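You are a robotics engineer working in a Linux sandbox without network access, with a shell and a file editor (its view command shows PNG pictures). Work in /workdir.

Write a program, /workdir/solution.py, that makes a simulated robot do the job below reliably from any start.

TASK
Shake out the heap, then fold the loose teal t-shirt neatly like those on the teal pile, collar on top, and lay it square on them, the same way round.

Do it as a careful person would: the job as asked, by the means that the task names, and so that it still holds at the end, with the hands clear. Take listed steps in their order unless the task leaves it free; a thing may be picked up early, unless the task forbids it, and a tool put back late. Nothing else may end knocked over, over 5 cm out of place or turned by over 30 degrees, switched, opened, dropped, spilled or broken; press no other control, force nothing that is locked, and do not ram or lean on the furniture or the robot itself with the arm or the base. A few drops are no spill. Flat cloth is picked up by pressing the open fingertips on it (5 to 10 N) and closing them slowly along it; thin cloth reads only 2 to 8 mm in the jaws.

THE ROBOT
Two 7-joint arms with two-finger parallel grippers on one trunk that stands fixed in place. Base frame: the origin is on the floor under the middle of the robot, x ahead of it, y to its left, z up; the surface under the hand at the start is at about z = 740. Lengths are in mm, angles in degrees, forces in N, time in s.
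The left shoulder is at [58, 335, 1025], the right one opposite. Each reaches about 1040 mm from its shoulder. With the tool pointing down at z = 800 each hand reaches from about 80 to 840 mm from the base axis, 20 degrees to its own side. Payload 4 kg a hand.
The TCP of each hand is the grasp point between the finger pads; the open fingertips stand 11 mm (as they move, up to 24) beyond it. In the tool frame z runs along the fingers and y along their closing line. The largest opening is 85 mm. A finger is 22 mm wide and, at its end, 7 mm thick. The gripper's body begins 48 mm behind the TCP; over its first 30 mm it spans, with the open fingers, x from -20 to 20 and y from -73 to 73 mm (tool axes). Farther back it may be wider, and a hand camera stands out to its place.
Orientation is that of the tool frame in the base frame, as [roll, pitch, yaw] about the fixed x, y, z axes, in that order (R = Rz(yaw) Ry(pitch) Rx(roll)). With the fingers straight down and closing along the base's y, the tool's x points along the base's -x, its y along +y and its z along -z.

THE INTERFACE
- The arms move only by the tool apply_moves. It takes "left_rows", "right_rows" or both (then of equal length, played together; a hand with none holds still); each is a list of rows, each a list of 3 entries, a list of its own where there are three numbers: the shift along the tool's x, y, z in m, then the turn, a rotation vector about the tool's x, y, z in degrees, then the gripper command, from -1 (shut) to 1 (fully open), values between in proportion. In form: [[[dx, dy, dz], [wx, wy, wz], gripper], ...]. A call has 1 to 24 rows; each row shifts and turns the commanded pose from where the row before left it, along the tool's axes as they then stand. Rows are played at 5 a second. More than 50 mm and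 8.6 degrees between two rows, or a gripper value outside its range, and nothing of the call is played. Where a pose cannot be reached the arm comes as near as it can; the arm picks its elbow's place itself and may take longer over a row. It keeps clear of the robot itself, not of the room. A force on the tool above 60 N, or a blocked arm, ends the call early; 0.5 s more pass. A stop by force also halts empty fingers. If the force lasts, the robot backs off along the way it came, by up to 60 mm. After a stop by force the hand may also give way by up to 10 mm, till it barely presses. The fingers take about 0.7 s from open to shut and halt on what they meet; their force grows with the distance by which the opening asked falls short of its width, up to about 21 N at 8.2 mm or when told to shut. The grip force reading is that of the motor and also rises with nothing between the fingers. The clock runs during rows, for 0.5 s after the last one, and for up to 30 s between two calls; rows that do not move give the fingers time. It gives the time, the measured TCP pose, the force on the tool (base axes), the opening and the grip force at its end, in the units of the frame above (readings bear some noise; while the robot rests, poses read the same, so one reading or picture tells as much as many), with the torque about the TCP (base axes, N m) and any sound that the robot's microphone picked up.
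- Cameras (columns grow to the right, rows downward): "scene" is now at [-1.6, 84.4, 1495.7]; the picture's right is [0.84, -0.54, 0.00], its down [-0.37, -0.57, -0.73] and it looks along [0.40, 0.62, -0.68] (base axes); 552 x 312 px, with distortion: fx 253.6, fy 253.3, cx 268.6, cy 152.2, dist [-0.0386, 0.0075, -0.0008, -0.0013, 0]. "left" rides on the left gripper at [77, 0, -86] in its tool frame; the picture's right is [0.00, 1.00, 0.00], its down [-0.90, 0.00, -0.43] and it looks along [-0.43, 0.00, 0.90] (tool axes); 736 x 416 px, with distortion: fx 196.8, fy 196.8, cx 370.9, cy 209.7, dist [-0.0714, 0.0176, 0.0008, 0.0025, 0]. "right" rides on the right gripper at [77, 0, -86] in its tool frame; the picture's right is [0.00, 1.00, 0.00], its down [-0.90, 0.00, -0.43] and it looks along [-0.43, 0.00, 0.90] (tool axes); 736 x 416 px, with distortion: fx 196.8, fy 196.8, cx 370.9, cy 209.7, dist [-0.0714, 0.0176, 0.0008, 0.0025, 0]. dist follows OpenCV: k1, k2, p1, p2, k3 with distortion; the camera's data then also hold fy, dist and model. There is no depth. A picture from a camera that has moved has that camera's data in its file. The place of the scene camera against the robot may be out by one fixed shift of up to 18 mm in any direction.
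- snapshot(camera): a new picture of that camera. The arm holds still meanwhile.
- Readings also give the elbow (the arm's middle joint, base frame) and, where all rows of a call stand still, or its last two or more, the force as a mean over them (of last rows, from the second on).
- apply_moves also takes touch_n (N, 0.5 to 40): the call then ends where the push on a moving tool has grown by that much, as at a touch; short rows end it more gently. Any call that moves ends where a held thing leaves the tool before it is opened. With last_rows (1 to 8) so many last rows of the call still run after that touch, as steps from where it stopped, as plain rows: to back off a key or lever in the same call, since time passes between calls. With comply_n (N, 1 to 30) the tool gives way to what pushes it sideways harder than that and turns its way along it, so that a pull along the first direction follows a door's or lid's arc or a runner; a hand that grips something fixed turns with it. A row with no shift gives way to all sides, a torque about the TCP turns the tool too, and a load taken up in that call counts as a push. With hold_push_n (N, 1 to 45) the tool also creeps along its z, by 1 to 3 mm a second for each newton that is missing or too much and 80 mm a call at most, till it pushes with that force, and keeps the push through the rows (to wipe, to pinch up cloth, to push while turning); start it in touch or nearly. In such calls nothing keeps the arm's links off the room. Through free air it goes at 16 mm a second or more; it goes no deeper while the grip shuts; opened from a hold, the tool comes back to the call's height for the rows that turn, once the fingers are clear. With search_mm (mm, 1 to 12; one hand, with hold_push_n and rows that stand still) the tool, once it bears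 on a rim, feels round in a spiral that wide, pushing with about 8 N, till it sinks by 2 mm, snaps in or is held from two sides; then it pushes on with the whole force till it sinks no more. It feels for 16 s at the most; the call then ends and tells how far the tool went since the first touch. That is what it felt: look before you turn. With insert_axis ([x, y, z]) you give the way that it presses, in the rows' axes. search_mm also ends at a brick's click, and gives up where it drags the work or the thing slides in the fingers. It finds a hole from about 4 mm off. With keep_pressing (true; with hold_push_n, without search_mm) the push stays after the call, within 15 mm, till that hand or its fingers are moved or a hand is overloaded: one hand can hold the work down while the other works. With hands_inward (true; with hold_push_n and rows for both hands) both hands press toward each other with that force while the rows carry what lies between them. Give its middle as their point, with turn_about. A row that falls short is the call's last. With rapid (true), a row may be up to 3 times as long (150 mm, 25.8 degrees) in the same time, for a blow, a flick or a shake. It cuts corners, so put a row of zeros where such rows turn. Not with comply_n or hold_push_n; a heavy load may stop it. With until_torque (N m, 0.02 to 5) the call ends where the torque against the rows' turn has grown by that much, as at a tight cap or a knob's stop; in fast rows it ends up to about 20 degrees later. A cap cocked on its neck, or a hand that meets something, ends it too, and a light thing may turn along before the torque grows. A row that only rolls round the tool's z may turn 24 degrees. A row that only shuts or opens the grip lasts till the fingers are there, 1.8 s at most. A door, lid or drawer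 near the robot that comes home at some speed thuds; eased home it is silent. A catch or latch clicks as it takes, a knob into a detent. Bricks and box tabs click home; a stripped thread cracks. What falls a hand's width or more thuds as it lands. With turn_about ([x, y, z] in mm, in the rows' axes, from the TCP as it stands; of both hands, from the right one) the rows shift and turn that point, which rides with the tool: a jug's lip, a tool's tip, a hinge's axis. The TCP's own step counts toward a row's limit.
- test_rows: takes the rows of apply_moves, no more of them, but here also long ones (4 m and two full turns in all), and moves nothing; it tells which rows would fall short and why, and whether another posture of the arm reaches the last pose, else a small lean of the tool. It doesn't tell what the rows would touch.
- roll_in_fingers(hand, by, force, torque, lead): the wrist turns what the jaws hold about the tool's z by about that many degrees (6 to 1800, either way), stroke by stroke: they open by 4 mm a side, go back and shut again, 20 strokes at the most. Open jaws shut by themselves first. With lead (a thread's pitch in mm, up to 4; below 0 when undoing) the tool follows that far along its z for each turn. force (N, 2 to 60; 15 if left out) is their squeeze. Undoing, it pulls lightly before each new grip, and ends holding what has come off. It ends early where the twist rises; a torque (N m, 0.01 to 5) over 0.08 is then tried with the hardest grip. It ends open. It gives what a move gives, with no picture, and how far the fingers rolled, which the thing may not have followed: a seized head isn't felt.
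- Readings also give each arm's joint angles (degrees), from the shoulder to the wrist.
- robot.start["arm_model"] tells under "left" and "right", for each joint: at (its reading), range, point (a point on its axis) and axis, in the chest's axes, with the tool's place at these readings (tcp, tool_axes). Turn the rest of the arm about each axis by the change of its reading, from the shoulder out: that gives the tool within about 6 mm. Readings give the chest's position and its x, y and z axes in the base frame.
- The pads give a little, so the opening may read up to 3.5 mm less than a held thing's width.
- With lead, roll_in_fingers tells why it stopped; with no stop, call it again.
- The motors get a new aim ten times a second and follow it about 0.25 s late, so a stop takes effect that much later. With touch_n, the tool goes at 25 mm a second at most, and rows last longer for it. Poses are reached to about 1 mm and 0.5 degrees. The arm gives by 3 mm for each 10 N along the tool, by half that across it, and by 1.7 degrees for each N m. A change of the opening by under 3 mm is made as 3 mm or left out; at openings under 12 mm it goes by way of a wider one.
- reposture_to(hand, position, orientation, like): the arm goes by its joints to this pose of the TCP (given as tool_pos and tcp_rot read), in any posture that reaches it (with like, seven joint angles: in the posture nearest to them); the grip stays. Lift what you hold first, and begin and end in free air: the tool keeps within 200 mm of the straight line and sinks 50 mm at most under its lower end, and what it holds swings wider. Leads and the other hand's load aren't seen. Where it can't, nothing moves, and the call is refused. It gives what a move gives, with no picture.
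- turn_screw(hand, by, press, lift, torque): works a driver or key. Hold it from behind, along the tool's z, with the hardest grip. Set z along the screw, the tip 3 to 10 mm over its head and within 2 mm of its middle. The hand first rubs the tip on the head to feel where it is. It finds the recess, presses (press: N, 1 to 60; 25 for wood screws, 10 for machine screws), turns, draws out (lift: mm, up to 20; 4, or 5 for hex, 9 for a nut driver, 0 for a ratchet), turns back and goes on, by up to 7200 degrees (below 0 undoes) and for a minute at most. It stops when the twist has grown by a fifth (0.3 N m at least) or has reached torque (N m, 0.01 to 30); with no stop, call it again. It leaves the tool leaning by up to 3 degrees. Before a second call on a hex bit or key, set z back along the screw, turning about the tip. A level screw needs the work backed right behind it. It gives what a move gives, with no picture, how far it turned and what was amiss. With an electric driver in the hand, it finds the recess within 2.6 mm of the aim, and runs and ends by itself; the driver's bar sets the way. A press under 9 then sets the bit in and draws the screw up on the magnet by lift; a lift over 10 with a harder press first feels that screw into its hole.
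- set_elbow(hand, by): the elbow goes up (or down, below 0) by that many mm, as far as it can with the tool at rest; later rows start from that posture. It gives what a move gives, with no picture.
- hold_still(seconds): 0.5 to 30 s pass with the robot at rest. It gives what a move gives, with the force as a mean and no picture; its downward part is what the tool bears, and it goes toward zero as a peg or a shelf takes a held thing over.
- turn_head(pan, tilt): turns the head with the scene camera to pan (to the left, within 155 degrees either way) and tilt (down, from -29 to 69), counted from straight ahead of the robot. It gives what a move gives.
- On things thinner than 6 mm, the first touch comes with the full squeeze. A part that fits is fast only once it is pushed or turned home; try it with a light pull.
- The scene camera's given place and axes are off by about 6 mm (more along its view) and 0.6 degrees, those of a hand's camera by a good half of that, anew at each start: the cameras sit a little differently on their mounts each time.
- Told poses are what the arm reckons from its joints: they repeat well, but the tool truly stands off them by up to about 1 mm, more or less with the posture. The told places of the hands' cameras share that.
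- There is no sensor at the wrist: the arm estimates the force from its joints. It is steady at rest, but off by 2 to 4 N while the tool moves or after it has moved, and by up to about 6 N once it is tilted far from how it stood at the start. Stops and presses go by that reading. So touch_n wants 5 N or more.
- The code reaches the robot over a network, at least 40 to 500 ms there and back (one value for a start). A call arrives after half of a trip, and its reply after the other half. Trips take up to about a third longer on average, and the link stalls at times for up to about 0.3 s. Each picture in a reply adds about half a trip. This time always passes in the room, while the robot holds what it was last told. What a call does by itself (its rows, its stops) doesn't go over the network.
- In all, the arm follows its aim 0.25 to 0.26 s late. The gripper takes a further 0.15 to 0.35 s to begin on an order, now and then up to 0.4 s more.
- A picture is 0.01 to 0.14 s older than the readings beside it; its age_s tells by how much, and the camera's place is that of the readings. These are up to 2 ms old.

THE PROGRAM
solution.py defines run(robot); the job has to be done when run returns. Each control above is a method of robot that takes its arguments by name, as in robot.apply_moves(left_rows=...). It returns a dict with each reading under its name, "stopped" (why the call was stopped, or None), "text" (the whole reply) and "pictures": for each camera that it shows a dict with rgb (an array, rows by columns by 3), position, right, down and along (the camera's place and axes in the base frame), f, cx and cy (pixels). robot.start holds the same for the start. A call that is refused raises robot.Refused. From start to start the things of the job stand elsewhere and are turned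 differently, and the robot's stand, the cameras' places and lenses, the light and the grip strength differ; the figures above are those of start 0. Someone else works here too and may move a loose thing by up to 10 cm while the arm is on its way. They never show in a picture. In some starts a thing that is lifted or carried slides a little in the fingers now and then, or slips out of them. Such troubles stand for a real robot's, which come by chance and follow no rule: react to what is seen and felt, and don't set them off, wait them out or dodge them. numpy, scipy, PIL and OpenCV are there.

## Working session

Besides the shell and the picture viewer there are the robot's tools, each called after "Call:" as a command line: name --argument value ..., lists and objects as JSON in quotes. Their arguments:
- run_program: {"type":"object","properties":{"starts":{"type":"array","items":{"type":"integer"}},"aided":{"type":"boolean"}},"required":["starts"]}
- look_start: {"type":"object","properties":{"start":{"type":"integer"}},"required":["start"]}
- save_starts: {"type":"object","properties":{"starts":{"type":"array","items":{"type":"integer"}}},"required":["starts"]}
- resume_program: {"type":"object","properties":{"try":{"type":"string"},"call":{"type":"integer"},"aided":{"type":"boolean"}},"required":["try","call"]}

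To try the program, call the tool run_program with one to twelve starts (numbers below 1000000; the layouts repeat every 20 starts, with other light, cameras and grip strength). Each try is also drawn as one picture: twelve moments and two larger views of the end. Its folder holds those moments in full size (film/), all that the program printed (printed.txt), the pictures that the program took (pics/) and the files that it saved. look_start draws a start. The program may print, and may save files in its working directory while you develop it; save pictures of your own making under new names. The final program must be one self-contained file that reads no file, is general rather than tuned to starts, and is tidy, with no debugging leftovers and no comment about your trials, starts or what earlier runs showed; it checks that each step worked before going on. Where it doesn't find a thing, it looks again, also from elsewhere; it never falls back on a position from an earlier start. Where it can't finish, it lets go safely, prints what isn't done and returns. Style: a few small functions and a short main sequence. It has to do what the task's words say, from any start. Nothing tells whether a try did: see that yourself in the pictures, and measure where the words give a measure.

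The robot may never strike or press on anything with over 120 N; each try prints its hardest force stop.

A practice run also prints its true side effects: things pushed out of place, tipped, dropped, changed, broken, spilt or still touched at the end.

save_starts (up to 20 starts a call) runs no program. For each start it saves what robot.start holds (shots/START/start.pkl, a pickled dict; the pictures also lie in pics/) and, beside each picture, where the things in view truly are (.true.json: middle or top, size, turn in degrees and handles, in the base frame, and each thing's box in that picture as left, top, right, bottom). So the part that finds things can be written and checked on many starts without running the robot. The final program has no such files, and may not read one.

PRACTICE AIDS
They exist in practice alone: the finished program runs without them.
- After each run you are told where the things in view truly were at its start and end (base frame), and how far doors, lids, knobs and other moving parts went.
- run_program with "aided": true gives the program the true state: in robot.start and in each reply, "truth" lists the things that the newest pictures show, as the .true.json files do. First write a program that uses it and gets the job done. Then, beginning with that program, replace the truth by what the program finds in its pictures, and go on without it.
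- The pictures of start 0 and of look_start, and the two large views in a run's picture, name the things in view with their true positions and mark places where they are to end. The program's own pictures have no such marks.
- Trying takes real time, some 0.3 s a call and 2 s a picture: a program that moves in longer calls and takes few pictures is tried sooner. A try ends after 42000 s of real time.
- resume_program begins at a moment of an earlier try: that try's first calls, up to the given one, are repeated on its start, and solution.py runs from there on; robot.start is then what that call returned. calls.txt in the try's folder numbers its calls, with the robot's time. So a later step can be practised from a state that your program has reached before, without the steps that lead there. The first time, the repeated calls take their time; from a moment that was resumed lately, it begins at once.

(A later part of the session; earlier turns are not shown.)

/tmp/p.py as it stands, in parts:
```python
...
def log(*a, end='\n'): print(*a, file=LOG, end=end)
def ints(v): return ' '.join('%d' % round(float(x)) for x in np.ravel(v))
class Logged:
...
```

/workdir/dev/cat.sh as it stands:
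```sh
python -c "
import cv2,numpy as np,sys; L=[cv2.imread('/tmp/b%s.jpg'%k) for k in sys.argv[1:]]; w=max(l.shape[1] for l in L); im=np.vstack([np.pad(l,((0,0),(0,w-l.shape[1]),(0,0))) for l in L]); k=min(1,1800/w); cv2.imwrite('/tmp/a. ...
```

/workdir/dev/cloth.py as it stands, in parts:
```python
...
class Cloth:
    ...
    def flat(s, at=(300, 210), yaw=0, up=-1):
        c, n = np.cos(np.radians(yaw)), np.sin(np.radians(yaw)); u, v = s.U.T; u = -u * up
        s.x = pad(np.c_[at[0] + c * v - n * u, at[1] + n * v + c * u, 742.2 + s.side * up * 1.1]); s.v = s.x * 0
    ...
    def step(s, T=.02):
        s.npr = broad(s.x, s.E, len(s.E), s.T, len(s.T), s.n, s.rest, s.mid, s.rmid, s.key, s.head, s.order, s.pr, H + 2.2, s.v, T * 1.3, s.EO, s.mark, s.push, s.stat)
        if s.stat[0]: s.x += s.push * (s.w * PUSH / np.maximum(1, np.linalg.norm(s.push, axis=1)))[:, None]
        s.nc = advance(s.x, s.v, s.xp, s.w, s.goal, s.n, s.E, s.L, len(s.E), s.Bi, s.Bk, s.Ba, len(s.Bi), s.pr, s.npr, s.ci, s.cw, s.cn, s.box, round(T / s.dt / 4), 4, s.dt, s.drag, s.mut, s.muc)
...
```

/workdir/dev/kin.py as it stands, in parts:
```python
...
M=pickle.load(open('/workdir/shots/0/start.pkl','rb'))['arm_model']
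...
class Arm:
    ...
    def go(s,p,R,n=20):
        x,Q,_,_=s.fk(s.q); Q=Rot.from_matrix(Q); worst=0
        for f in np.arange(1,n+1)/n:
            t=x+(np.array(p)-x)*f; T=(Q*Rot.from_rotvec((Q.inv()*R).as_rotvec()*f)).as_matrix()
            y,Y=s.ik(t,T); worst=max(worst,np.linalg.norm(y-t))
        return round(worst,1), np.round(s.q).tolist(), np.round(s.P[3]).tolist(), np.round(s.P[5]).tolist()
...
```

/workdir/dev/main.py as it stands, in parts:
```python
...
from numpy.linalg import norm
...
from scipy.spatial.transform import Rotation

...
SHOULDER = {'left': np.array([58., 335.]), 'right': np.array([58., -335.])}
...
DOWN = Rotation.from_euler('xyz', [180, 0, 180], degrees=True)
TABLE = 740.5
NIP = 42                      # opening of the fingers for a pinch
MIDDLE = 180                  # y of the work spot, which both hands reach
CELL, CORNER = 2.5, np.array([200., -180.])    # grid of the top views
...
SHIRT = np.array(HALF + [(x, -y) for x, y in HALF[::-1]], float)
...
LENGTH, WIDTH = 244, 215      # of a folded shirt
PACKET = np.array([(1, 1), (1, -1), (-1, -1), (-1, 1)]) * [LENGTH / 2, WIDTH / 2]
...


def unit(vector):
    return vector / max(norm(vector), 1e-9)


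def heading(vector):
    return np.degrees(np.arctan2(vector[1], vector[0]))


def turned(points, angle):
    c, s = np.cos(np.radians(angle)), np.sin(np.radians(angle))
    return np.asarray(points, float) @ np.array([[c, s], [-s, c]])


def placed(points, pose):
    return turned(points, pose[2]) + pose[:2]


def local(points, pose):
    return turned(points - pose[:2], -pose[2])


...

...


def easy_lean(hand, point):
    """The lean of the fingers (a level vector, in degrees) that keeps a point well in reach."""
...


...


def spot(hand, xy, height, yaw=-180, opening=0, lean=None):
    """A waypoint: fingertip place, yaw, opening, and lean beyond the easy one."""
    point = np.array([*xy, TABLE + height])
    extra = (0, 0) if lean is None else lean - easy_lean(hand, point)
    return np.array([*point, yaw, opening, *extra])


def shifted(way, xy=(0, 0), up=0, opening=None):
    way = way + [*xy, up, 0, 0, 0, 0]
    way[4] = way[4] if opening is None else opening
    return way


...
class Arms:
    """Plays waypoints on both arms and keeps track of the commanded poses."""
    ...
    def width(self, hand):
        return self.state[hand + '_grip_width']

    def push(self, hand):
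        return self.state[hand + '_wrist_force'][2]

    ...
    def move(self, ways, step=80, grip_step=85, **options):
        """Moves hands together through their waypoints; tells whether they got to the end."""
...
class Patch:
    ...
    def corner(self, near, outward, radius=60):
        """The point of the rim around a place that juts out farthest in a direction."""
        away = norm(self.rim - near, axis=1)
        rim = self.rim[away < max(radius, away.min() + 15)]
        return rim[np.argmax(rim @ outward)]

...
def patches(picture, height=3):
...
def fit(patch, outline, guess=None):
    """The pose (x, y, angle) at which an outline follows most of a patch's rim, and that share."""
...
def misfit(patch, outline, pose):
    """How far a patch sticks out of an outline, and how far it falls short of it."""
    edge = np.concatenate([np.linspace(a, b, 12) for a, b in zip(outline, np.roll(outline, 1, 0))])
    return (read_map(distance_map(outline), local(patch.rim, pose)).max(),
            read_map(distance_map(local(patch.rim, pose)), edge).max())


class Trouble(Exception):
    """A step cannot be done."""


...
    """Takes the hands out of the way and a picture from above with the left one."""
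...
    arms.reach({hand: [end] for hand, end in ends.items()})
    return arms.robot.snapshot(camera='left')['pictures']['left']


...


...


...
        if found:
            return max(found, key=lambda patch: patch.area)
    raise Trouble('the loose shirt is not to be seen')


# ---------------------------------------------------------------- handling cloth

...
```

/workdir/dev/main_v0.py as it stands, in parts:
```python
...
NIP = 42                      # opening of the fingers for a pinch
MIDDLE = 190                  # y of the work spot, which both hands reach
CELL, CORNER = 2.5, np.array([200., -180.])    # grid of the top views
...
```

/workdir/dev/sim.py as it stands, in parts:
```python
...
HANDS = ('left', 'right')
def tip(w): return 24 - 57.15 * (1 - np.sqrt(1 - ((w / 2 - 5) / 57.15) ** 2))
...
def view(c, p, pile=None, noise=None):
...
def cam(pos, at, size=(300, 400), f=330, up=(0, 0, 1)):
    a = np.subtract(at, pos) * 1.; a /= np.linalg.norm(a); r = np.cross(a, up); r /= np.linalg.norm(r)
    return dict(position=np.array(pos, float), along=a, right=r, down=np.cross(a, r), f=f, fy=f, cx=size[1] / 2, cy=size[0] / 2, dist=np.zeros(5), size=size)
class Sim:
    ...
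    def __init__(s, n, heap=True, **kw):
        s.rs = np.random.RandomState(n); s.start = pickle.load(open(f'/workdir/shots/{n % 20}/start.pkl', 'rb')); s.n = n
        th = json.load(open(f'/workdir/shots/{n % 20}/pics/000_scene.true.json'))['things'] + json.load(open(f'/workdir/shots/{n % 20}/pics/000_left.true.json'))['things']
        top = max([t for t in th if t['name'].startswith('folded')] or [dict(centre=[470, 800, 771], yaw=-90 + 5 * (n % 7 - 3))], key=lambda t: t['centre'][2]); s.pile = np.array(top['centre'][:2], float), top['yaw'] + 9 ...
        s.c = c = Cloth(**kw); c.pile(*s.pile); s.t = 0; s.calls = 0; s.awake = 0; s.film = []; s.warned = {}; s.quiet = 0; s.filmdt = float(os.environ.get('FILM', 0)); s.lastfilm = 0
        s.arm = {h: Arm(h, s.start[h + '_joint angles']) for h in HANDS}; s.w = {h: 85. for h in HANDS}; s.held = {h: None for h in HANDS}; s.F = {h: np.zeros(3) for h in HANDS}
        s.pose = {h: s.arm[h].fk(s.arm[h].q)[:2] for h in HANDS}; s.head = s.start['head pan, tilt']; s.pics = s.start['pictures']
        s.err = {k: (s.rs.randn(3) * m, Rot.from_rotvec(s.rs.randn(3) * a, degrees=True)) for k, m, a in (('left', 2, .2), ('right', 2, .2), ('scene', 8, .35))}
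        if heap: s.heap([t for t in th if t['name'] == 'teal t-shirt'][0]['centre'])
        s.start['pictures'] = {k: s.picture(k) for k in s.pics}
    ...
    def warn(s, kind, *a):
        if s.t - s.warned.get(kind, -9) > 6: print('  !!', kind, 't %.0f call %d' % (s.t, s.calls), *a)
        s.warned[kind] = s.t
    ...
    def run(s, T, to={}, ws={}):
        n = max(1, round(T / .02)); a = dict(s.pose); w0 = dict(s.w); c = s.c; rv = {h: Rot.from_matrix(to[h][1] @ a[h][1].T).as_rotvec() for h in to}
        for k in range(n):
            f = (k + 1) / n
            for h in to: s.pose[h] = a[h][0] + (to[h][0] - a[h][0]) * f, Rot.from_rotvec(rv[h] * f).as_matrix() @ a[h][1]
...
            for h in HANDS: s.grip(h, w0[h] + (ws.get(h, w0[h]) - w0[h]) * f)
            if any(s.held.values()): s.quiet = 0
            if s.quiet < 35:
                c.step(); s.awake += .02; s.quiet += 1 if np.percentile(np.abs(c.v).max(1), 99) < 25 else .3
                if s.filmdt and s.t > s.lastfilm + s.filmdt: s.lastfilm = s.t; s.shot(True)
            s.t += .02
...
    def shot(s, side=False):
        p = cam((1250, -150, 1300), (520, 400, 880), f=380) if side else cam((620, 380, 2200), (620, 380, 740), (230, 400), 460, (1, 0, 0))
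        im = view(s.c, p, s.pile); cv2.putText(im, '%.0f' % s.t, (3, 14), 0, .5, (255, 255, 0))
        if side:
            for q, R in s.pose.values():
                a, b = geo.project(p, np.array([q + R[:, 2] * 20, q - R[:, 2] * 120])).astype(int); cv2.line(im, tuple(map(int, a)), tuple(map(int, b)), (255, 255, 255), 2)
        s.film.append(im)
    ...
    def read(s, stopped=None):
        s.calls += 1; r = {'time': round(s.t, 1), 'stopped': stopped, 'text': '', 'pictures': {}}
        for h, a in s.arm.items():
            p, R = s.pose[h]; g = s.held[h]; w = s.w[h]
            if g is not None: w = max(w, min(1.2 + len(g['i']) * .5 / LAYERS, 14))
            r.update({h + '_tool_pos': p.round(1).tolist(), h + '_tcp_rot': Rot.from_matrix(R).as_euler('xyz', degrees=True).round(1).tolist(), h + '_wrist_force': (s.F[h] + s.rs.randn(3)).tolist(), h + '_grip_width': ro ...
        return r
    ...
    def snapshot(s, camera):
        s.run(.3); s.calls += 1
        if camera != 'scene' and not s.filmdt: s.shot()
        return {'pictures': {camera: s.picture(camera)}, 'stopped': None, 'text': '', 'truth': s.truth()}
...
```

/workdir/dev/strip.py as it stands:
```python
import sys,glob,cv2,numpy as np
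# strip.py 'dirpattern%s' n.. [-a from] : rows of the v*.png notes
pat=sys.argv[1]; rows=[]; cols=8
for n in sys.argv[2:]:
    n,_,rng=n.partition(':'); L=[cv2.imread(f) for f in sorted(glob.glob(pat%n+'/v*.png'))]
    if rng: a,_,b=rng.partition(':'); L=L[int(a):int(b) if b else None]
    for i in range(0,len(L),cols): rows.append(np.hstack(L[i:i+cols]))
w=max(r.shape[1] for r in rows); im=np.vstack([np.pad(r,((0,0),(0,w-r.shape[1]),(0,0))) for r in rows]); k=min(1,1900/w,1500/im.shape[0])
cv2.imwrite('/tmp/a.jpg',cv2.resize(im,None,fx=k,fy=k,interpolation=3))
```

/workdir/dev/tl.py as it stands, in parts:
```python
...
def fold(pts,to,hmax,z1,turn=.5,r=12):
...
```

View /tmp/a.jpg

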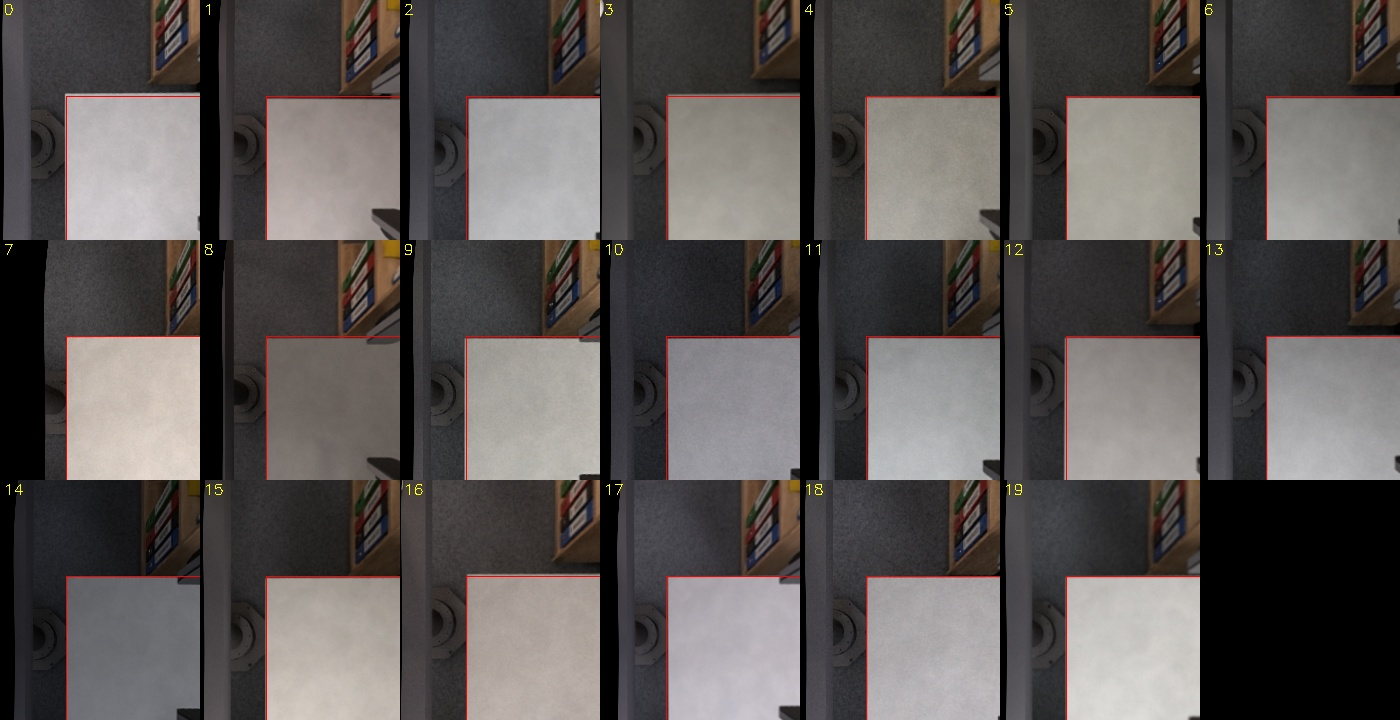

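```bash
cd /workdir/dev; cp main.py main_v0.py
python - <<'E'
s=open('main.py').read()
a=s.index("def easy_lean"); b=s.index("def spot")
s=s[:a]+'''def strain(hand, point, leans):
    """How awkward it is for an arm to reach a point with each of some leans of the fingers."""
    tilt = np.radians(norm(leans, axis=-1))
    level = norm(point[:2] - SHOULDER[hand] - HAND * np.radians(leans) * np.sinc(tilt / np.pi)[..., None], axis=-1)
    above = point[2] + HAND * np.cos(tilt) - SHOULDER_HEIGHT
    return (tilt ** 2 + (np.maximum(np.hypot(level, above) - 665, 0) / 45) ** 2
            + (np.maximum(340 + max(above.max(), 0) / 4 - level, 0) / 130) ** 2)


def easy_lean(hand, point):
    """The lean of the fingers (a level vector, in degrees) that keeps a point well in reach."""
    leans = np.arange(-35, 66, .25)[:, None] * unit(point[:2] - SHOULDER[hand])
    return leans[np.argmin(strain(hand, point, leans))]


def square_on(hand, point, closing, yaw):
    """A yaw near a given one, and a lean, at which level fingertips close about along a direction."""
    yaws, tilts = np.mgrid[-290:-69:5, -44:45:2]
    leans = tilts[..., None] * np.dstack([np.cos(np.radians(yaws)), np.sin(np.radians(yaws))])
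    askew = np.sin(np.radians(yaws + 90 - heading(closing)))
    best = np.argmin(strain(hand, np.array([*point, TABLE]), leans) + 2 * askew ** 2 + ((yaws - yaw) / 260) ** 2)
    return yaws.flat[best], leans.reshape(-1, 2)[best]


'''+s[b:]
s=s.replace("DOWN = Rot","SHOULDER_HEIGHT, HAND = 1025, 325     # HAND: from the wrist to the fingertips\nDOWN = Rot")
s=s.replace("MIDDLE = 190 ","MIDDLE = 180 ")
s=s.replace("LENGTH, WIDTH =","BODY = SHIRT * [1, .8]\nLENGTH, WIDTH =")
s=s.replace("PACKET = np.array([(1, 1), (1, -1), (-1, -1), (-1, 1)]) * [LENGTH / 2, WIDTH / 2]\n","PACKET = np.array([(1, 1), (1, -1), (-1, -1), (-1, 1)]) * [LENGTH / 2, WIDTH / 2]\nSTRIP = np.array([(0, 107), (452, 107), *SHIRT[5:9], (452, -107), (0, -107)], float)\nPILE_HEIGHT = 41\n")
a=s.index("def look(arms"); 
s=s[:a]+'''class Trouble(Exception):
    """A step cannot be done."""


def look(arms, over=(480, 230), height=500):
    """Takes the hands out of the way and a picture from above with the left one."""
    ends = {'left': spot('left', over, height, -180, 85), 'right': spot('right', (520, -130), 230, -180, 85)}
    arms.reach({hand: [end] for hand, end in ends.items()})
    return arms.robot.snapshot(camera='left')['pictures']['left']


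def pile_pose(patch):
    """The pose of a folded shirt, its angle toward the collar; the print lies by the fold."""
    toward = heading(patch.centre - patch.print.mean(0))
    return fit(patch, PACKET, np.array([*patch.centre, toward]))[0]


def find_pile(arms, near=None):
    """The pile's patch and pose: of the teal things, the one most like a folded shirt."""
    views = [((470, 520), 500), ((420, 680), 450), ((520, 300), 500)]
    for over, height in views if near is None else [(near[:2] - (25, 0), 330)] + views:
        found = [(p, pile_pose(p)) for p in patches(look(arms, over, height), PILE_HEIGHT) if p.face_up]
        found = [(sum(misfit(p, PACKET, pose)), p, pose) for p, pose in found
                 if near is None or norm(pose[:2] - near[:2]) < 150]
        if found and min(f[0] for f in found) < 70:
            return min(found, key=lambda f: f[0])[1:]
    raise Trouble('the pile is not to be seen')


def find_shirt(arms, pile, height=3):
    for over in ((480, 230), (420, 150), (560, 400)):
        found = [p for p in patches(look(arms, over), height) if norm(p.centre - pile[:2]) > 140]
        if found:
            return max(found, key=lambda patch: patch.area)
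    raise Trouble('the loose shirt is not to be seen')


# ---------------------------------------------------------------- handling cloth

def share_out(things, place=lambda thing: thing):
    """Which hand takes which of two things, so that the arms neither cross nor overreach."""
    def awkward(pair):
        left, right = map(place, pair)
        reach = max(norm(left - SHOULDER['left']), norm(right - SHOULDER['right']))
        return right[1] - left[1] + 1.5 * max(reach - 780, 0)
    return dict(zip(HANDS, min([things, things[::-1]], key=awkward)))


def pinch(arms, edges, opening=NIP, depth=NIP, thickness=3, yaws=(-150, -210)):
    """Presses on the cloth inside of (edge, inward) and gathers it; tells whether all hands hold it."""
    press, gather = {}, {}
    for hand, (edge, inward) in edges.items():
        yaw, lean = square_on(hand, edge + inward * (depth - opening / 2), inward, yaws[HANDS.index(hand)])
        closing = turned([0, 1], yaw)
        closing *= np.sign(closing @ inward)
        gather[hand] = closing * opening / 2 * (closing @ inward)
        point = edge + inward * (depth - opening / 2)
        press[hand] = spot(hand, point, thickness + 11 * np.sin(np.radians(norm(lean))), yaw, opening, lean)
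    arms.reach({h: [shifted(p, up=90), shifted(p, up=30), shifted(p, up=30)] for h, p in press.items()})
    idle = {hand: arms.push(hand) for hand in press}
    arms.move({h: [shifted(p, up=8), p, p] for h, p in press.items()}, step=25)
    for hand in press:
        press[hand] = shifted(press[hand], up=np.clip((arms.push(hand) - idle[hand] - 9) / 3, -3.5, 12))
    shut = {h: shifted(p, gather[h], opening=0) for h, p in press.items()}
    arms.reach({h: [press[h], shut[h], shut[h]] for h in press}, step=25, grip_step=opening / 4.9)
    arms.reach({h: [shifted(shut[h], up=25)] for h in press}, step=26)
    if not holding(arms, edges):
        let_go(arms, edges)
        return False
    return True


def holding(arms, hands=HANDS):
    return all(arms.width(hand) > 0.8 for hand in hands)


def let_go(arms, hands=HANDS, away=(0, 0)):
    """Opens the fingers, drawing them away from the cloth, and lifts them."""
    opened = {h: shifted(arms.aim[h], np.multiply(away, 22), opening=45) for h in hands}
    arms.reach({h: [way, way, shifted(way, np.multiply(away, 12), 40), shifted(way, np.multiply(away, 12), 88)]
                for h, way in opened.items()}, step=49, grip_step=23)


def carry(arms, pose, path, **options):
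    """Moves both hands as one, from a pose through steps of (x, y, angle, height)."""
    arms.reach({hand: [spot(hand, placed(local(aim[:2], pose), step), step[3],
                            np.clip(aim[3] + step[2] - pose[2], -300, -60)) for step in np.array(path, float)]
                for hand, aim in arms.aim.items()}, **options)
    return holding(arms)


# ---------------------------------------------------------------- shaking out

def pick_heap(arms, patch):
    """Nips a few layers at the top of a heap with the left hand."""
    for height in (45, 30, 15, 4):
        way = spot('left', patch.centre, height, -180, 45)
        shut = shifted(way, opening=0)
        arms.reach({'left': [shifted(way, up=90)]})
        arms.reach({'left': [way, shut, shut, shifted(shut, up=90)]}, step=45, grip_step=23)
        if holding(arms, ['left']):
            return True
    return False


def trail(arms):
    """Shakes the shirt out from the left hand and trails it on the table, its lowest tip first."""
    top, end = np.array([740, -40]), np.array([370, 470])
    sway = [spot('left', top + (0, y), 570, -200, lean=np.array([50., -25.])) for y in (120, 0, 120, 0)]
    arms.reach({'left': [spot('left', (arms.aim['left'][:2] + top) / 2, 420, -200), sway[-1]]})
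    arms.reach({'left': sway}, step=125)
    arms.reach({'left': [spot('left', end + (top - end) * .15, 70, -150), spot('left', end, 15, -150)]}, step=65)
    let_go(arms, ['left'], unit(end - top))


def spread(arms, slant=0):
    """Lifts the shirt taut between both hands, shakes it and draws it onto the table."""
    left, right = arms.aim['left'][:2], arms.aim['right'][:2]
    pose = np.array([*(left + right) / 2, (heading(left - right) + 90) % 360 - 180])
    high = np.array([690, MIDDLE, 0])
    carry(arms, pose, [(*(pose + (high - pose) * f), 30 + 490 * f ** .7) for f in (.2, .45, .7, 1)])
    carry(arms, high, [(*(high + (x, 0, 0)), 520 + x / 3) for x in (-110, 0, -110, 0)], step=125)
    y = MIDDLE - 4.5 * slant
    carry(arms, high, [(790, y, 0, 480), (790, y, 0, 470), (380, y, slant, 60), (305, y, slant, 12)], step=60)
    let_go(arms, HANDS, (-1, 0))


def side_corners(patch, pose, side):
    """The hem corner and the sleeve's tip on one side of the shirt."""
    return [patch.corner(placed((x, side * y), pose), turned((dx, side * dy), pose[2]))
            for x, y, dx, dy in ((0, 175, -1, 1), (385, 243, .5, 1))]


def best_side(patch, pose):
    """The side to lift the shirt by. Lifted by its far side, it lands on its other face."""
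    def merit(side):
        off = norm(side_corners(patch, pose, side) - placed([(0, side * 175), (385, side * 243)], pose), axis=1)
        near = turned((0, side), pose[2])[0] < 0
        return 45 * (near != patch.face_up) - np.maximum(off - 15, 0).sum()
    return max((1, -1), key=merit)


def next_hold(patch, trails):
    """The corners to lift a crumpled shirt by, so that it opens further: one or two."""
    apart = norm(patch.rim[:, None] - patch.rim, axis=2)
    ends = patch.rim[list(np.unravel_index(np.argmax(apart), apart.shape))]
    depth = np.abs((patch.rim - ends[0]) @ turned(unit(ends[1] - ends[0]), 90))
    if trails == 0 and depth.max() > 180:
        far = patch.rim[np.argmax(depth)]
        return [far, min(ends, key=lambda end: abs(norm(end - far) - 390))]
    if trails > 0 and apart.max() > (540 if trails == 1 else 440):
        return list(ends)
    return [min(ends, key=lambda end: end[1] - end[0])]


def lay_flat(arms, pile):
    """Lifts, shakes and lays the shirt until it lies flat and face down; gives its patch and pose."""
    trails = 0
    for attempt in range(14):
        patch = find_shirt(arms, pile)
        pose, score = fit(patch, SHIRT)
        out, short = misfit(patch, SHIRT, pose)[0], misfit(patch, BODY, pose)[1]
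        note('lay', patch, pose, SHIRT, score=score, out=out, short=short, area=patch.area, up=patch.face_up)
        if max(out, short) < 18 + attempt and not patch.face_up and abs(abs(pose[2]) - 90) < 20:
            return patch, pose
        spread_out = score > .4 and patch.area > 105000
        corners = side_corners(patch, pose, best_side(patch, pose)) if spread_out else next_hold(patch, trails)
        edges = [(corner, patch.inward(corner)) for corner in corners]
        note('hold', corners=corners)
        if norm(patch.rim - patch.centre, axis=1).max() < 185:
            if pick_heap(arms, patch):
                trail(arms)
            trails = 1
        elif len(edges) == 1:
            if pinch(arms, {'left': edges[0]}):
                trail(arms)
                trails += 1
        else:
            shares = share_out(edges, lambda edge: edge[0])
            if pinch(arms, shares):
                spread(arms, spread_out * (8 if shares['left'] is edges[1] else -8))
                trails = 0
    raise Trouble('the shirt would not lie flat')


# ---------------------------------------------------------------- folding

def swing(arms, goals, rise, height):
    """Carries what the hands hold over in an arc, sets it down and lets go."""
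    shifts = {hand: goal - arms.aim[hand][:2] for hand, goal in goals.items()}
    arms.reach({hand: [spot(hand, arms.aim[hand][:2] + shift * (1 - np.cos(a)) / 2,
                            height + rise * norm(shift) / 2 * np.sin(a) + 14 * (a < 3), arms.aim[hand][3])
                       for a in np.linspace(0, np.pi, 9)[1:]] for hand, shift in shifts.items()}, step=45)
    held = holding(arms, goals)
    let_go(arms, goals, unit(sum(shifts.values())))
    return held


def fold_side(arms, patch, pose, side):
    """Folds a side with its sleeve onto the back."""
    hem, sleeve = side_corners(patch, pose, side)
    inward = turned((0, -side), pose[2])
    edges = [(hem + turned((16, 0), pose[2]), inward), (sleeve - turned((10, 0), pose[2]), inward)]
    if not pinch(arms, share_out(edges, lambda edge: edge[0]), depth=34):
        return False
    held = {hand: local(arms.aim[hand][:2], pose) for hand in HANDS}
    return swing(arms, {h: placed((x, side * FOLD - y), pose) for h, (x, y) in held.items()}, .7, 14)


def end_edges(patch, pose, outward, across=78):
    """Two places on the end of a folded shirt that points in a direction, for the left and the right of it."""
    rim, edges = local(patch.rim, np.array([*pose[:2], outward])), []
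    for y in (across, -across):
        x = rim[np.abs(rim[:, 1] - y) < 6, 0].max()
        edges.append((placed((x, y), np.array([*pose[:2], outward])), turned((-1, 0), outward)))
    return edges


def fold_half(arms, patch, pose):
    """Folds the left end of the strip onto its right end."""
    collar_left = pose[2] > 0
    outward = pose[2] + 180 * (not collar_left)
    near, far = end_edges(patch, pose, outward)
    if not pinch(arms, {'left': far, 'right': near}, 50, 36, 6, (-180, -180)):
        return False
    held = {hand: local(arms.aim[hand][:2], pose) for hand in HANDS}
    return swing(arms, {h: placed((2 * 240 - x, y), pose) for h, (x, y) in held.items()}, .9, 22)


def slide_pile(arms, pose, goal):
    """Pushes the pile sideways with the open left hand, on a smooth curve from one pose to another."""
    side = np.sign(local(pose[:2], goal)[1])
    span = norm(goal[:2] - pose[:2])
    ends = [turned((0, -side * span), end[2]) for end in (pose, goal)]
    curve = CubicHermiteSpline([0, 1], [pose[:2], goal[:2]], ends)

    def behind(part, gap=0):
        ahead = unit(curve(part, 1))
        angle = (heading(ahead) + side * 90 + 180) % 360 - 180
        point = curve(part) - ahead * (WIDTH / 2 + 11 + gap)
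        leans = np.arange(-30, 45)[:, None] * turned((0, 1), angle)
        lean = leans[np.argmin(strain('left', np.array([*point, TABLE]), leans))]
        return spot('left', point, 10, angle - 180 + 90 * side, 85, lean)

    first, last = behind(0, 35), behind(1, 35)
    arms.reach({'left': [shifted(first, up=140), shifted(first, up=70)]})
    arms.reach({'left': [first, behind(0, 10)]}, step=30)
    arms.reach({'left': [behind(part) for part in np.linspace(0, 1, int(span / 22) + 2)]}, step=30)
    arms.reach({'left': [last, shifted(last, up=140)]}, step=49)


def work_pose(home, y):
    """Where the pile is to stand while the shirt is laid on it, in reach of both hands."""
    run = home[1] - y
    x = np.clip(home[0] + run * np.tan(np.radians(home[2])) * .7, 410, 600)
    bearing = np.degrees(np.arctan2(x - home[0], run))
    return np.array([x, y, bearing + np.clip(bearing - home[2], -15, 15)])


def put_on_pile(arms, patch, pose, front_up, pile):
    """Lifts the folded shirt by its open end and lays it on the pile, fold first."""
    far, near = end_edges(patch, pose, pose[2])
    if not pinch(arms, dict(zip(HANDS, (far, near) if front_up else (near, far))), 60, 44, 10, (-180, -180)):
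        return False
    middle = (arms.aim['left'][:2] + arms.aim['right'][:2]) / 2
    hang = middle[0] * 0 + local(middle, pose)[0] + LENGTH / 2
    grip = np.array([*middle, pose[2] + 180 * (not front_up)])
    carry(arms, grip, [(*placed((-LENGTH / 2 + hang * np.cos(a), 0), pose), grip[2], 25 + hang * np.sin(a))
                       for a in np.radians([20, 45, 70, 90])], step=45)
    grip[:2] = placed((-LENGTH / 2, 0), pose)
    top = PILE_HEIGHT + hang + 25
    path = [(*grip, top), (*placed((-LENGTH / 2 - 25, 0), pile), pile[2], top)]
    carry(arms, grip, path, step=45)
    note('hang')
    held = carry(arms, np.array(path[-1][:3]), lay_path(pile, hang), step=35)
    let_go(arms, HANDS, turned((1, 0), pile[2]))
    return held


def lay_path(pile, hang):
    return [(*placed((-LENGTH / 2 + x, 0), pile), pile[2], PILE_HEIGHT + height)
            for x, height in ((-15, hang - 5), (hang * .5, hang * .62), (hang - 25, 45), (hang, 14))]


def note(*things, **named):
    pass

'''
s=s.replace("from scipy.spatial.transform","from scipy.interpolate import CubicHermiteSpline\nfrom scipy.spatial.transform").replace("PILE_HEIGHT = 41","PILE_HEIGHT, FOLD = 41, 208")
open('main.py','w').write(s)
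E
cat > x1.py <<'E'
def run(robot):
    arms = Arms(Logged(robot))
    try: job(arms)
    except Trouble as e: log('TROUBLE', e)
def job(arms):
    p, home = find_pile(arms); note('pile', p, home, PACKET, z=41)
    patch, pose = lay_flat(arms, home); log('FLAT', SEEN['n'])
    far = 1 if pose[2] < 0 else -1
    for side in (far, -far):
        for k in range(2):
            if fold_side(arms, patch, pose, side): break
            patch = find_shirt(arms, home)
    patch = find_shirt(arms, home, 8); pose, score = fit(patch, STRIP, pose); out, short = misfit(patch, STRIP, pose); note('strip', patch, pose, STRIP, score=score, out=out, short=short, z=8)
    front_up = pose[2] > 0
    for k in range(2):
        if fold_half(arms, patch, pose): break
        patch = find_shirt(arms, home, 8)
    guess = np.array([*placed((120 if front_up else 360, 0), pose), pose[2] + 180 * (not front_up) - 180 + 0]); guess[2] = (guess[2] + 180) % 360 - 180
    patch = find_shirt(arms, home, 14); pose, score = fit(patch, PACKET, guess); out, short = misfit(patch, PACKET, pose); note('packet', patch, pose, PACKET, score=score, out=out, short=short, z=14)
    p, home = find_pile(arms, home); note('home', p, home, PACKET, z=41)
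    goal = work_pose(home, 450); log('goal', ints(goal)); slide_pile(arms, home, goal)
    p, pile = find_pile(arms, goal); note('work', p, pile, PACKET, z=41)
    for k in range(2):
        if put_on_pile(arms, patch, pose, front_up, pile): break
        patch = find_shirt(arms, pile, 14)
    p = min(patches(look(arms, pile[:2] - (25, 0), 330), 52), key=lambda p: norm(p.centre - pile[:2])); out, short = misfit(p, PACKET, pile); note('laid', p, pile, PACKET, out=out, short=short, z=52)
    slide_pile(arms, pile, home)
    p = min(patches(look(arms, home[:2] - (25, 0), 330), 52), key=lambda p: norm(p.centre - home[:2])); out, short = misfit(p, PACKET, home); note('back', p, home, PACKET, out=out, short=short, z=52)
E
python - <<'E'
s=open('sim.py').read()
s=s.replace("""top = max([t for t in th if t['name'].startswith('folded')], key=lambda t: t['centre'][2]); s.pile = top['centre'][:2], top['yaw'] + 90""","""top = max([t for t in th if t['name'].startswith('folded')] or [dict(centre=[470, 800, 771], yaw=-90 + 5 * (n % 7 - 3))], key=lambda t: t['centre'][2]); s.pile = np.array(top['centre'][:2], float), top['yaw'] + 90""")
s=s.replace("""            for h in HANDS: s.grip(""","""            if 'left' in to: s.shove()
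            for h in HANDS: s.grip(""")
s=s.replace("    def shot(s","""    def shove(s):
        p, R = s.pose['left']; w = s.w['left']; xy, yaw = s.pile; M = Rot.from_euler('z', yaw, degrees=True).as_matrix()[:2, :2]
        tips = np.array([p + R @ [0, y, tip(w)] for y in (-w / 2 - 3.5, w / 2 + 3.5)]); q = (tips[:, :2] - xy) @ M; last = getattr(s, 'last', None); s.last = tips[:, :2].mean(0)
        if tips[:, 2].max() > 775 or (abs(q[:, 0]) > 130).any() or (abs(q[:, 1]) > 118.5).all(): return
        sg = np.sign(q[:, 1].mean()); d = np.maximum(118.5 - abs(q[:, 1]), 0) * -sg
        if abs(d).max() > 15: return s.warn('pile hit', p.round())
        da = (d[1] - d[0]) / (q[1, 0] - q[0, 0]); m = tips[:, :2].mean(0); t = M @ [(s.last - last) @ M[:, 0], d.mean()]; A = Rot.from_euler('z', da).as_matrix()[:2, :2]
        c = s.c; on = (abs((c.x[:, :2] - xy) @ M) < 150).all(1); c.x[on, :2] = (c.x[on, :2] - m) @ A.T + m + t
        s.pile = A @ (xy - m) + m + t, yaw + np.degrees(da); c.pile(*s.pile)
    def shot(s""")
open('sim.py','w').write(s)
E
cat > b.sh <<'E'
cd /workdir/dev; cat main.py hook.py ${1:-x1.py} > /tmp/p.py
E
sh b.sh; (LAYERS=1 timeout 500 python sim.py /tmp/p.py 0 1 > /tmp/o0.txt 2>&1 &  LAYERS=1 timeout 500 python sim.py /tmp/p.py 2 3 > /tmp/o1.txt 2>&1; wait); tail -n 25 /tmp/o0.txt /tmp/o1.txt | cut -c1-150
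```

```text
==> /tmp/o0.txt <==
  !! trunk t 183 call 91 right [ 165.  -44. 1315.]
  !! trunk t 198 call 100 right [ 154.  -27. 1301.]
  !! arms t 199 call 100 -24 [515. 419. 857.] [347. 406. 859.]
  !! arms t 230 call 116 -4 [403. -56. 859.] [559. -46. 859.]
  !! singularright t 243 call 122 [  52.   70.    6.   52.  -32.    7. -101.]
== start 0 sim 261 awake 130 real 58
numpy/_core/fromnumeric.py:3860: RuntimeWarning: Mean o
  return _methods._mean(a, axis=axis, dtype=dtype,
numpy/_core/_methods.py:144: RuntimeWarning: invalid va
  ret = ret.dtype.type(ret / rcount)
  !! trunk t 59 call 28 right [ 150.  -87. 1357.]
  !! trunk t 80 call 38 right [ 149.  -71. 1344.]
  !! trunk t 101 call 48 right [ 163.  -62. 1332.]
  !! trunk t 122 call 58 right [ 162.  -60. 1331.]
  !! trunk t 144 call 68 right [ 158.  -68. 1339.]
  !! arms t 152 call 72 11 [614. 267. 935.] [324. 219. 881.]
  !! trunk t 173 call 82 right [ 163.  -76. 1344.]
  !! arms t 173 call 82 -13 [631. 324. 912.] [338. 289. 876.]
  !! trunk t 188 call 89 right [ 159.  -79. 1348.]
  !! trunk t 203 call 97 right [ 173.   12. 1243.]
  !! trunk t 219 call 106 right [ 153.  -50. 1325.]
  !! arms t 219 call 106 0 [504. 398. 907.] [363. 336. 876.]
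  !! arms t 252 call 124 4 [368. -63. 859.] [523. -78. 859.]
  !! trunk t 261 call 129 right [ 164.  -68. 1337.]
== start 1 sim 283 awake 151 real 58

==> /tmp/o1.txt <==
  !! trunk t 79 call 39 right [ 123. -121. 1385.]
  !! trunk t 90 call 45 right [ 152.  -92. 1360.]
  !! trunk t 99 call 48 right [ 159.  -74. 1344.]
  !! trunk t 120 call 58 right [ 160.  -67. 1338.]
  !! trunk t 141 call 68 right [ 153.  -63. 1336.]
  !! trunk t 162 call 78 right [ 167.  -62. 1331.]
  !! trunk t 184 call 89 right [ 134. -113. 1378.]
  !! trunk t 202 call 98 right [ 158.  -31. 1304.]
  !! trunk t 224 call 108 right [ 159.  -58. 1331.]
  !! trunk t 245 call 118 right [ 166.  -52. 1323.]
  !! trunk t 266 call 128 right [ 169.  -59. 1328.]
  !! trunk t 287 call 138 right [ 151.  -54. 1329.]
== start 2 sim 290 awake 181 real 73
  !! trunk t 58 call 28 right [ 155.  -87. 1355.]
  !! arms t 71 call 36 12 [397. -36. 959.] [ 520. -130.  981.]
  !! trunk t 119 call 59 right [ 129. -130. 1389.]
  !! trunk t 137 call 68 right [ 171.  -40. 1309.]
  !! trunk t 159 call 78 right [ 159.  -57. 1329.]
  !! trunk t 179 call 88 right [ 163.  -53. 1324.]
  !! trunk t 200 call 98 right [ 169.  -55. 1324.]
  !! trunk t 221 call 108 right [ 145.  -49. 1327.]
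  !! trunk t 242 call 118 right [ 148.  -44. 1320.]
  !! trunk t 263 call 128 right [ 148.  -47. 1324.]
  !! trunk t 284 call 138 right [ 149.  -45. 1321.]
== start 3 sim 287 awake 177 real 69
```

```bash
cd /workdir/dev; python strip.py /tmp/sim/start%s 0 1 2 3; grep -h "##\|TROUB\|goal" /tmp/sim/start[02]/log.txt | cut -c1-120
```

```text
## pile 478 827 23  z=41.00
## lay 387 366 -6  score=0.32 out=18.00 short=232.48 area=46650.00 up=0.00
## hold  ['610 318'] 
## lay 125 419 12  score=0.36 out=18.00 short=260.61 area=47093.75 up=0.00
## hold  ['548 260'] 
## lay 575 244 162  score=0.31 out=4.00 short=252.26 area=42931.25 up=0.00
## hold  ['605 340'] 
## lay 560 95 136  score=0.31 out=6.00 short=221.00 area=54781.25 up=0.00
## hold  ['615 150'] 
## lay 415 489 -92  score=0.29 out=53.58 short=216.50 area=90693.75 up=0.00
## hold  ['352 508', '515 30'] 
## lay 385 383 -112  score=0.40 out=66.00 short=220.93 area=99306.25 up=0.00
## hold  ['545 320', '468 -58'] 
## lay 441 408 -82  score=0.63 out=5.60 short=25.97 area=159381.25 up=1.00
## hold  ['555 418', '735 65'] 
## lay 449 444 -84  score=0.63 out=4.00 short=63.93 area=156525.00 up=0.00
## hold  ['275 410', '270 35'] 
## lay 434 435 -86  score=0.54 out=12.00 short=20.00 area=158062.50 up=0.00
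## strip 435 429 -84  score=0.48 out=6.00 short=42.39 z=8.00
## packet 476 34 -86  score=0.55 out=8.00 short=45.14 z=14.00
## home 476 833 23  z=41.00
goal 588 450 10
## work 592 440 10  z=41.00
## hang   
## laid 592 440 10  out=118.00 short=8.39 z=52.00
## back 476 833 23  out=387.93 short=15.18 z=52.00
## pile 464 790 -5  z=41.00
## lay 854 438 158  score=0.32 out=14.79 short=278.15 area=36231.25 up=0.00
## hold  ['630 522'] 
## lay 482 218 90  score=0.33 out=12.00 short=229.72 area=52193.75 up=0.00
## hold  ['405 205'] 
## lay 655 158 156  score=0.22 out=12.00 short=207.59 area=60125.00 up=0.00
## hold  ['492 92'] 
## lay 489 552 -66  score=0.36 out=15.98 short=230.48 area=59256.25 up=0.00
## hold  ['352 505', '640 100'] 
## lay 455 -63 88  score=0.29 out=55.53 short=207.59 area=69512.50 up=0.00
## hold  ['515 230', '315 -78'] 
## lay 503 429 -118  score=0.32 out=22.00 short=137.51 area=110218.75 up=0.00
## hold  ['285 340', '322 -38'] 
## lay 99 291 -25  score=0.30 out=28.00 short=250.32 area=96012.50 up=0.00
## hold  ['265 368', '298 -22'] 
## lay 489 427 -119  score=0.36 out=14.00 short=160.00 area=108000.00 up=0.00
## hold  ['272 355', '250 8'] 
## lay 546 409 -121  score=0.37 out=22.00 short=149.39 area=111256.25 up=0.00
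## hold  ['558 -45', '608 355'] 
## lay 443 397 -84  score=0.54 out=24.00 short=17.19 area=155306.25 up=1.00
## hold  ['580 395', '715 72'] 
## lay 435 458 -84  score=0.51 out=4.00 short=48.79 area=149825.00 up=0.00
## hold  ['312 400', '250 52'] 
## lay 396 469 -80  score=0.50 out=4.39 short=78.69 area=142431.25 up=0.00
## hold  ['258 340', '248 48'] 
## lay 448 473 -87  score=0.53 out=4.00 short=79.97 area=138356.25 up=0.00
## hold  ['285 382', '248 75'] 
## lay 440 470 -86  score=0.51 out=4.00 short=75.18 area=139568.75 up=0.00
## hold  ['280 385', '248 68'] 
TROUBLE the shirt would not lie flat
```

View /tmp/a.jpg

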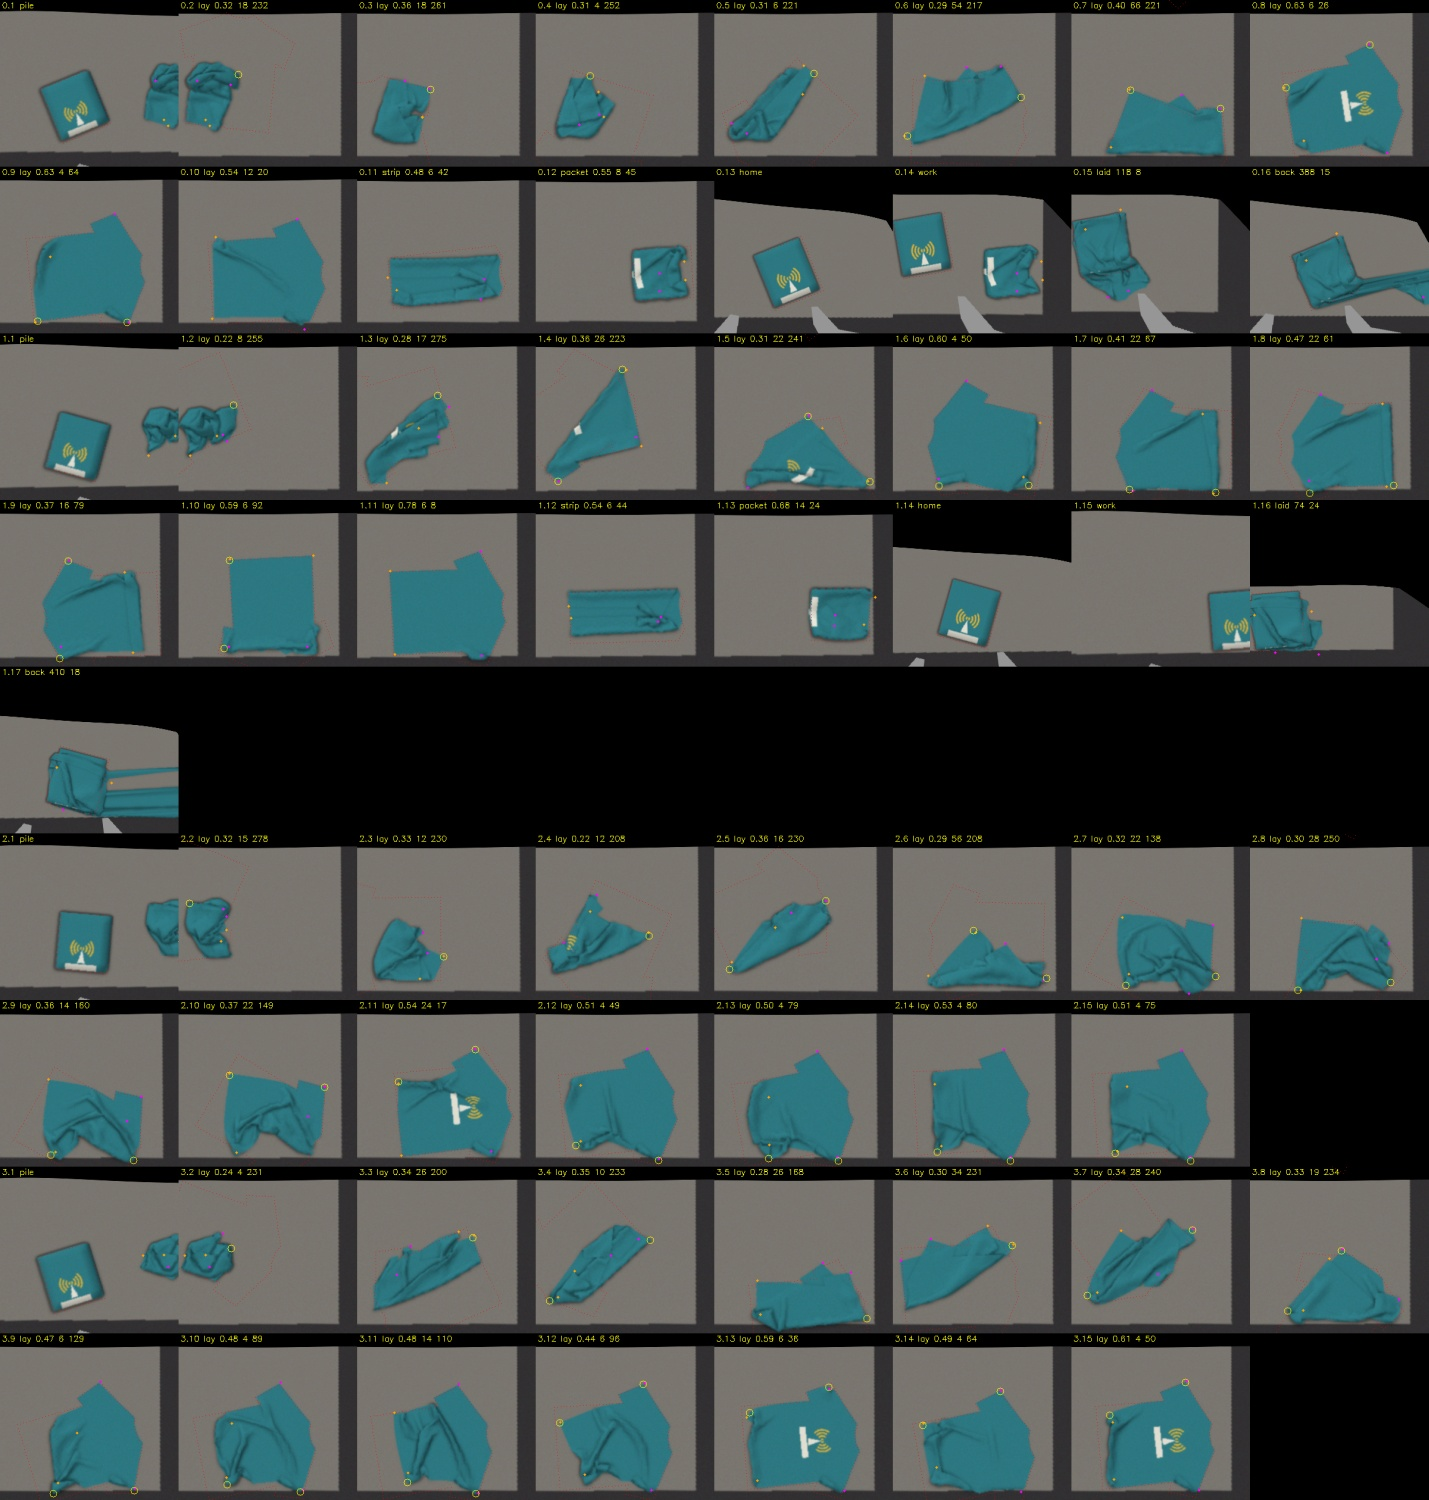

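```bash
cd /workdir/dev; cat > e1.py <<'E'
import sys,os
from sim import *
import main as M
from main import *
def trial(tilt=0,square=0,shake=1,stretch=1,inset=42,cls=1,seed=0,hold='HS',end=345):
    s=Sim(seed,heap=False); s.warn=lambda *a:0
    s.c.flat((530,180-240*cls),90*cls,1); arms=Arms(s); pile=np.r_[s.pile[0],0]
    patch=find_shirt(arms,pile); pose,_=fit(patch,SHIRT); side=-cls
    corners=side_corners(patch,pose,side); edges=[(c,patch.inward(c)) for c in corners]
    if square: edges=[(c+turned((dx,0),pose[2]),turned((0,-side),pose[2])) for c,dx in zip(corners,(14,-8))]
    sh=share_out(edges,lambda e:e[0]); pinch(arms,sh,depth=inset); sl=1 if sh['left'] is edges[1] else -1
    left,right=arms.aim['left'][:2],arms.aim['right'][:2]
    pose=np.array([*(left+right)/2,(heading(left-right)+90)%360-180]); span=norm(left-right)*stretch; yaw={h:arms.aim[h][3]-pose[2] for h in HANDS}
    def go(path,**o):
        arms.reach({h:[spot(h,placed((0,k*span/2*np.cos(np.radians(t))),np.array([x,y,a])),z+k*sl*span/2*np.sin(np.radians(t)),np.clip(yaw[h]+a,-300,-60)) for x,y,a,z,t in path] for h,k in (('left',1),('right',-1))},**o)
    high=np.array([690,180,0]); go([(*(pose+(high-pose)*f),30+490*f**.7,tilt*f) for f in (.2,.45,.7,1)])
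    if shake: go([(*(high+(x,0,0)),520+x/3,tilt) for x in (-110,0,-110,0)],step=125)
    p=cam((1500,180,1050),(690,180,1050),(260,260),330); im1=view(s.c,p)
    y=180-36*sl; go([(790,y,0,480,tilt),(790,y,0,470,tilt),(end+75,y,8*sl,60,0),(end,y,8*sl,12,0)],step=60); let_go(arms,HANDS,(-1,0)); s.run(.5)
    im=view(s.c,cam((540,180,2000),(540,180,740),(260,260),520,(1,0,0)))
    return np.vstack([im1,im])
V=eval(sys.argv[2]); o=[]
for v in V:
    im=trial(**v); cv2.putText(im,' '.join('%s%s'%(k[:3],x) for k,x in v.items()),(3,14),0,.45,(255,255,0)); o.append(im)
cv2.imwrite('/tmp/b%s.jpg'%sys.argv[1],np.hstack(o)[...,::-1])
E
cat cat.sh; export LAYERS=2; time (python e1.py 0 "[dict(),dict(tilt=12),dict(tilt=22),dict(square=1),dict(square=1,tilt=12),dict(square=1,tilt=12,shake=0)]" & python e1.py 1 "[dict(stretch=1.05),dict(stretch=.95),dict(square=1,stretch=1.05,tilt=12),dict(square=1,stretch=.95,tilt=12),dict(shake=0),dict(cls=-1,tilt=12,square=1)]"; wait); python -c "
import cv2,numpy as np
cv2.imwrite('/tmp/a.jpg',np.vstack([cv2.imread('/tmp/b%d.jpg'%i) for i in (0,1)]))"
```

```text
python -c "
import cv2,numpy as np,sys; L=[cv2.imread('/tmp/b%s.jpg'%k) for k in sys.argv[1:]]; w=max(l.shape[1] for l in L); im=np.vstack([np.pad(l,((0,0),(0,w-l.shape[1]),(0,0))) for l in L]); k=min(1,1800/w); cv2.imwrite('/tmp/a.jpg',cv2.resize(im,None,fx=k,fy=k,interpolation=3))" "$@"
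real	1m52.177s
user	3m38.715s
sys	0m0.492s
```

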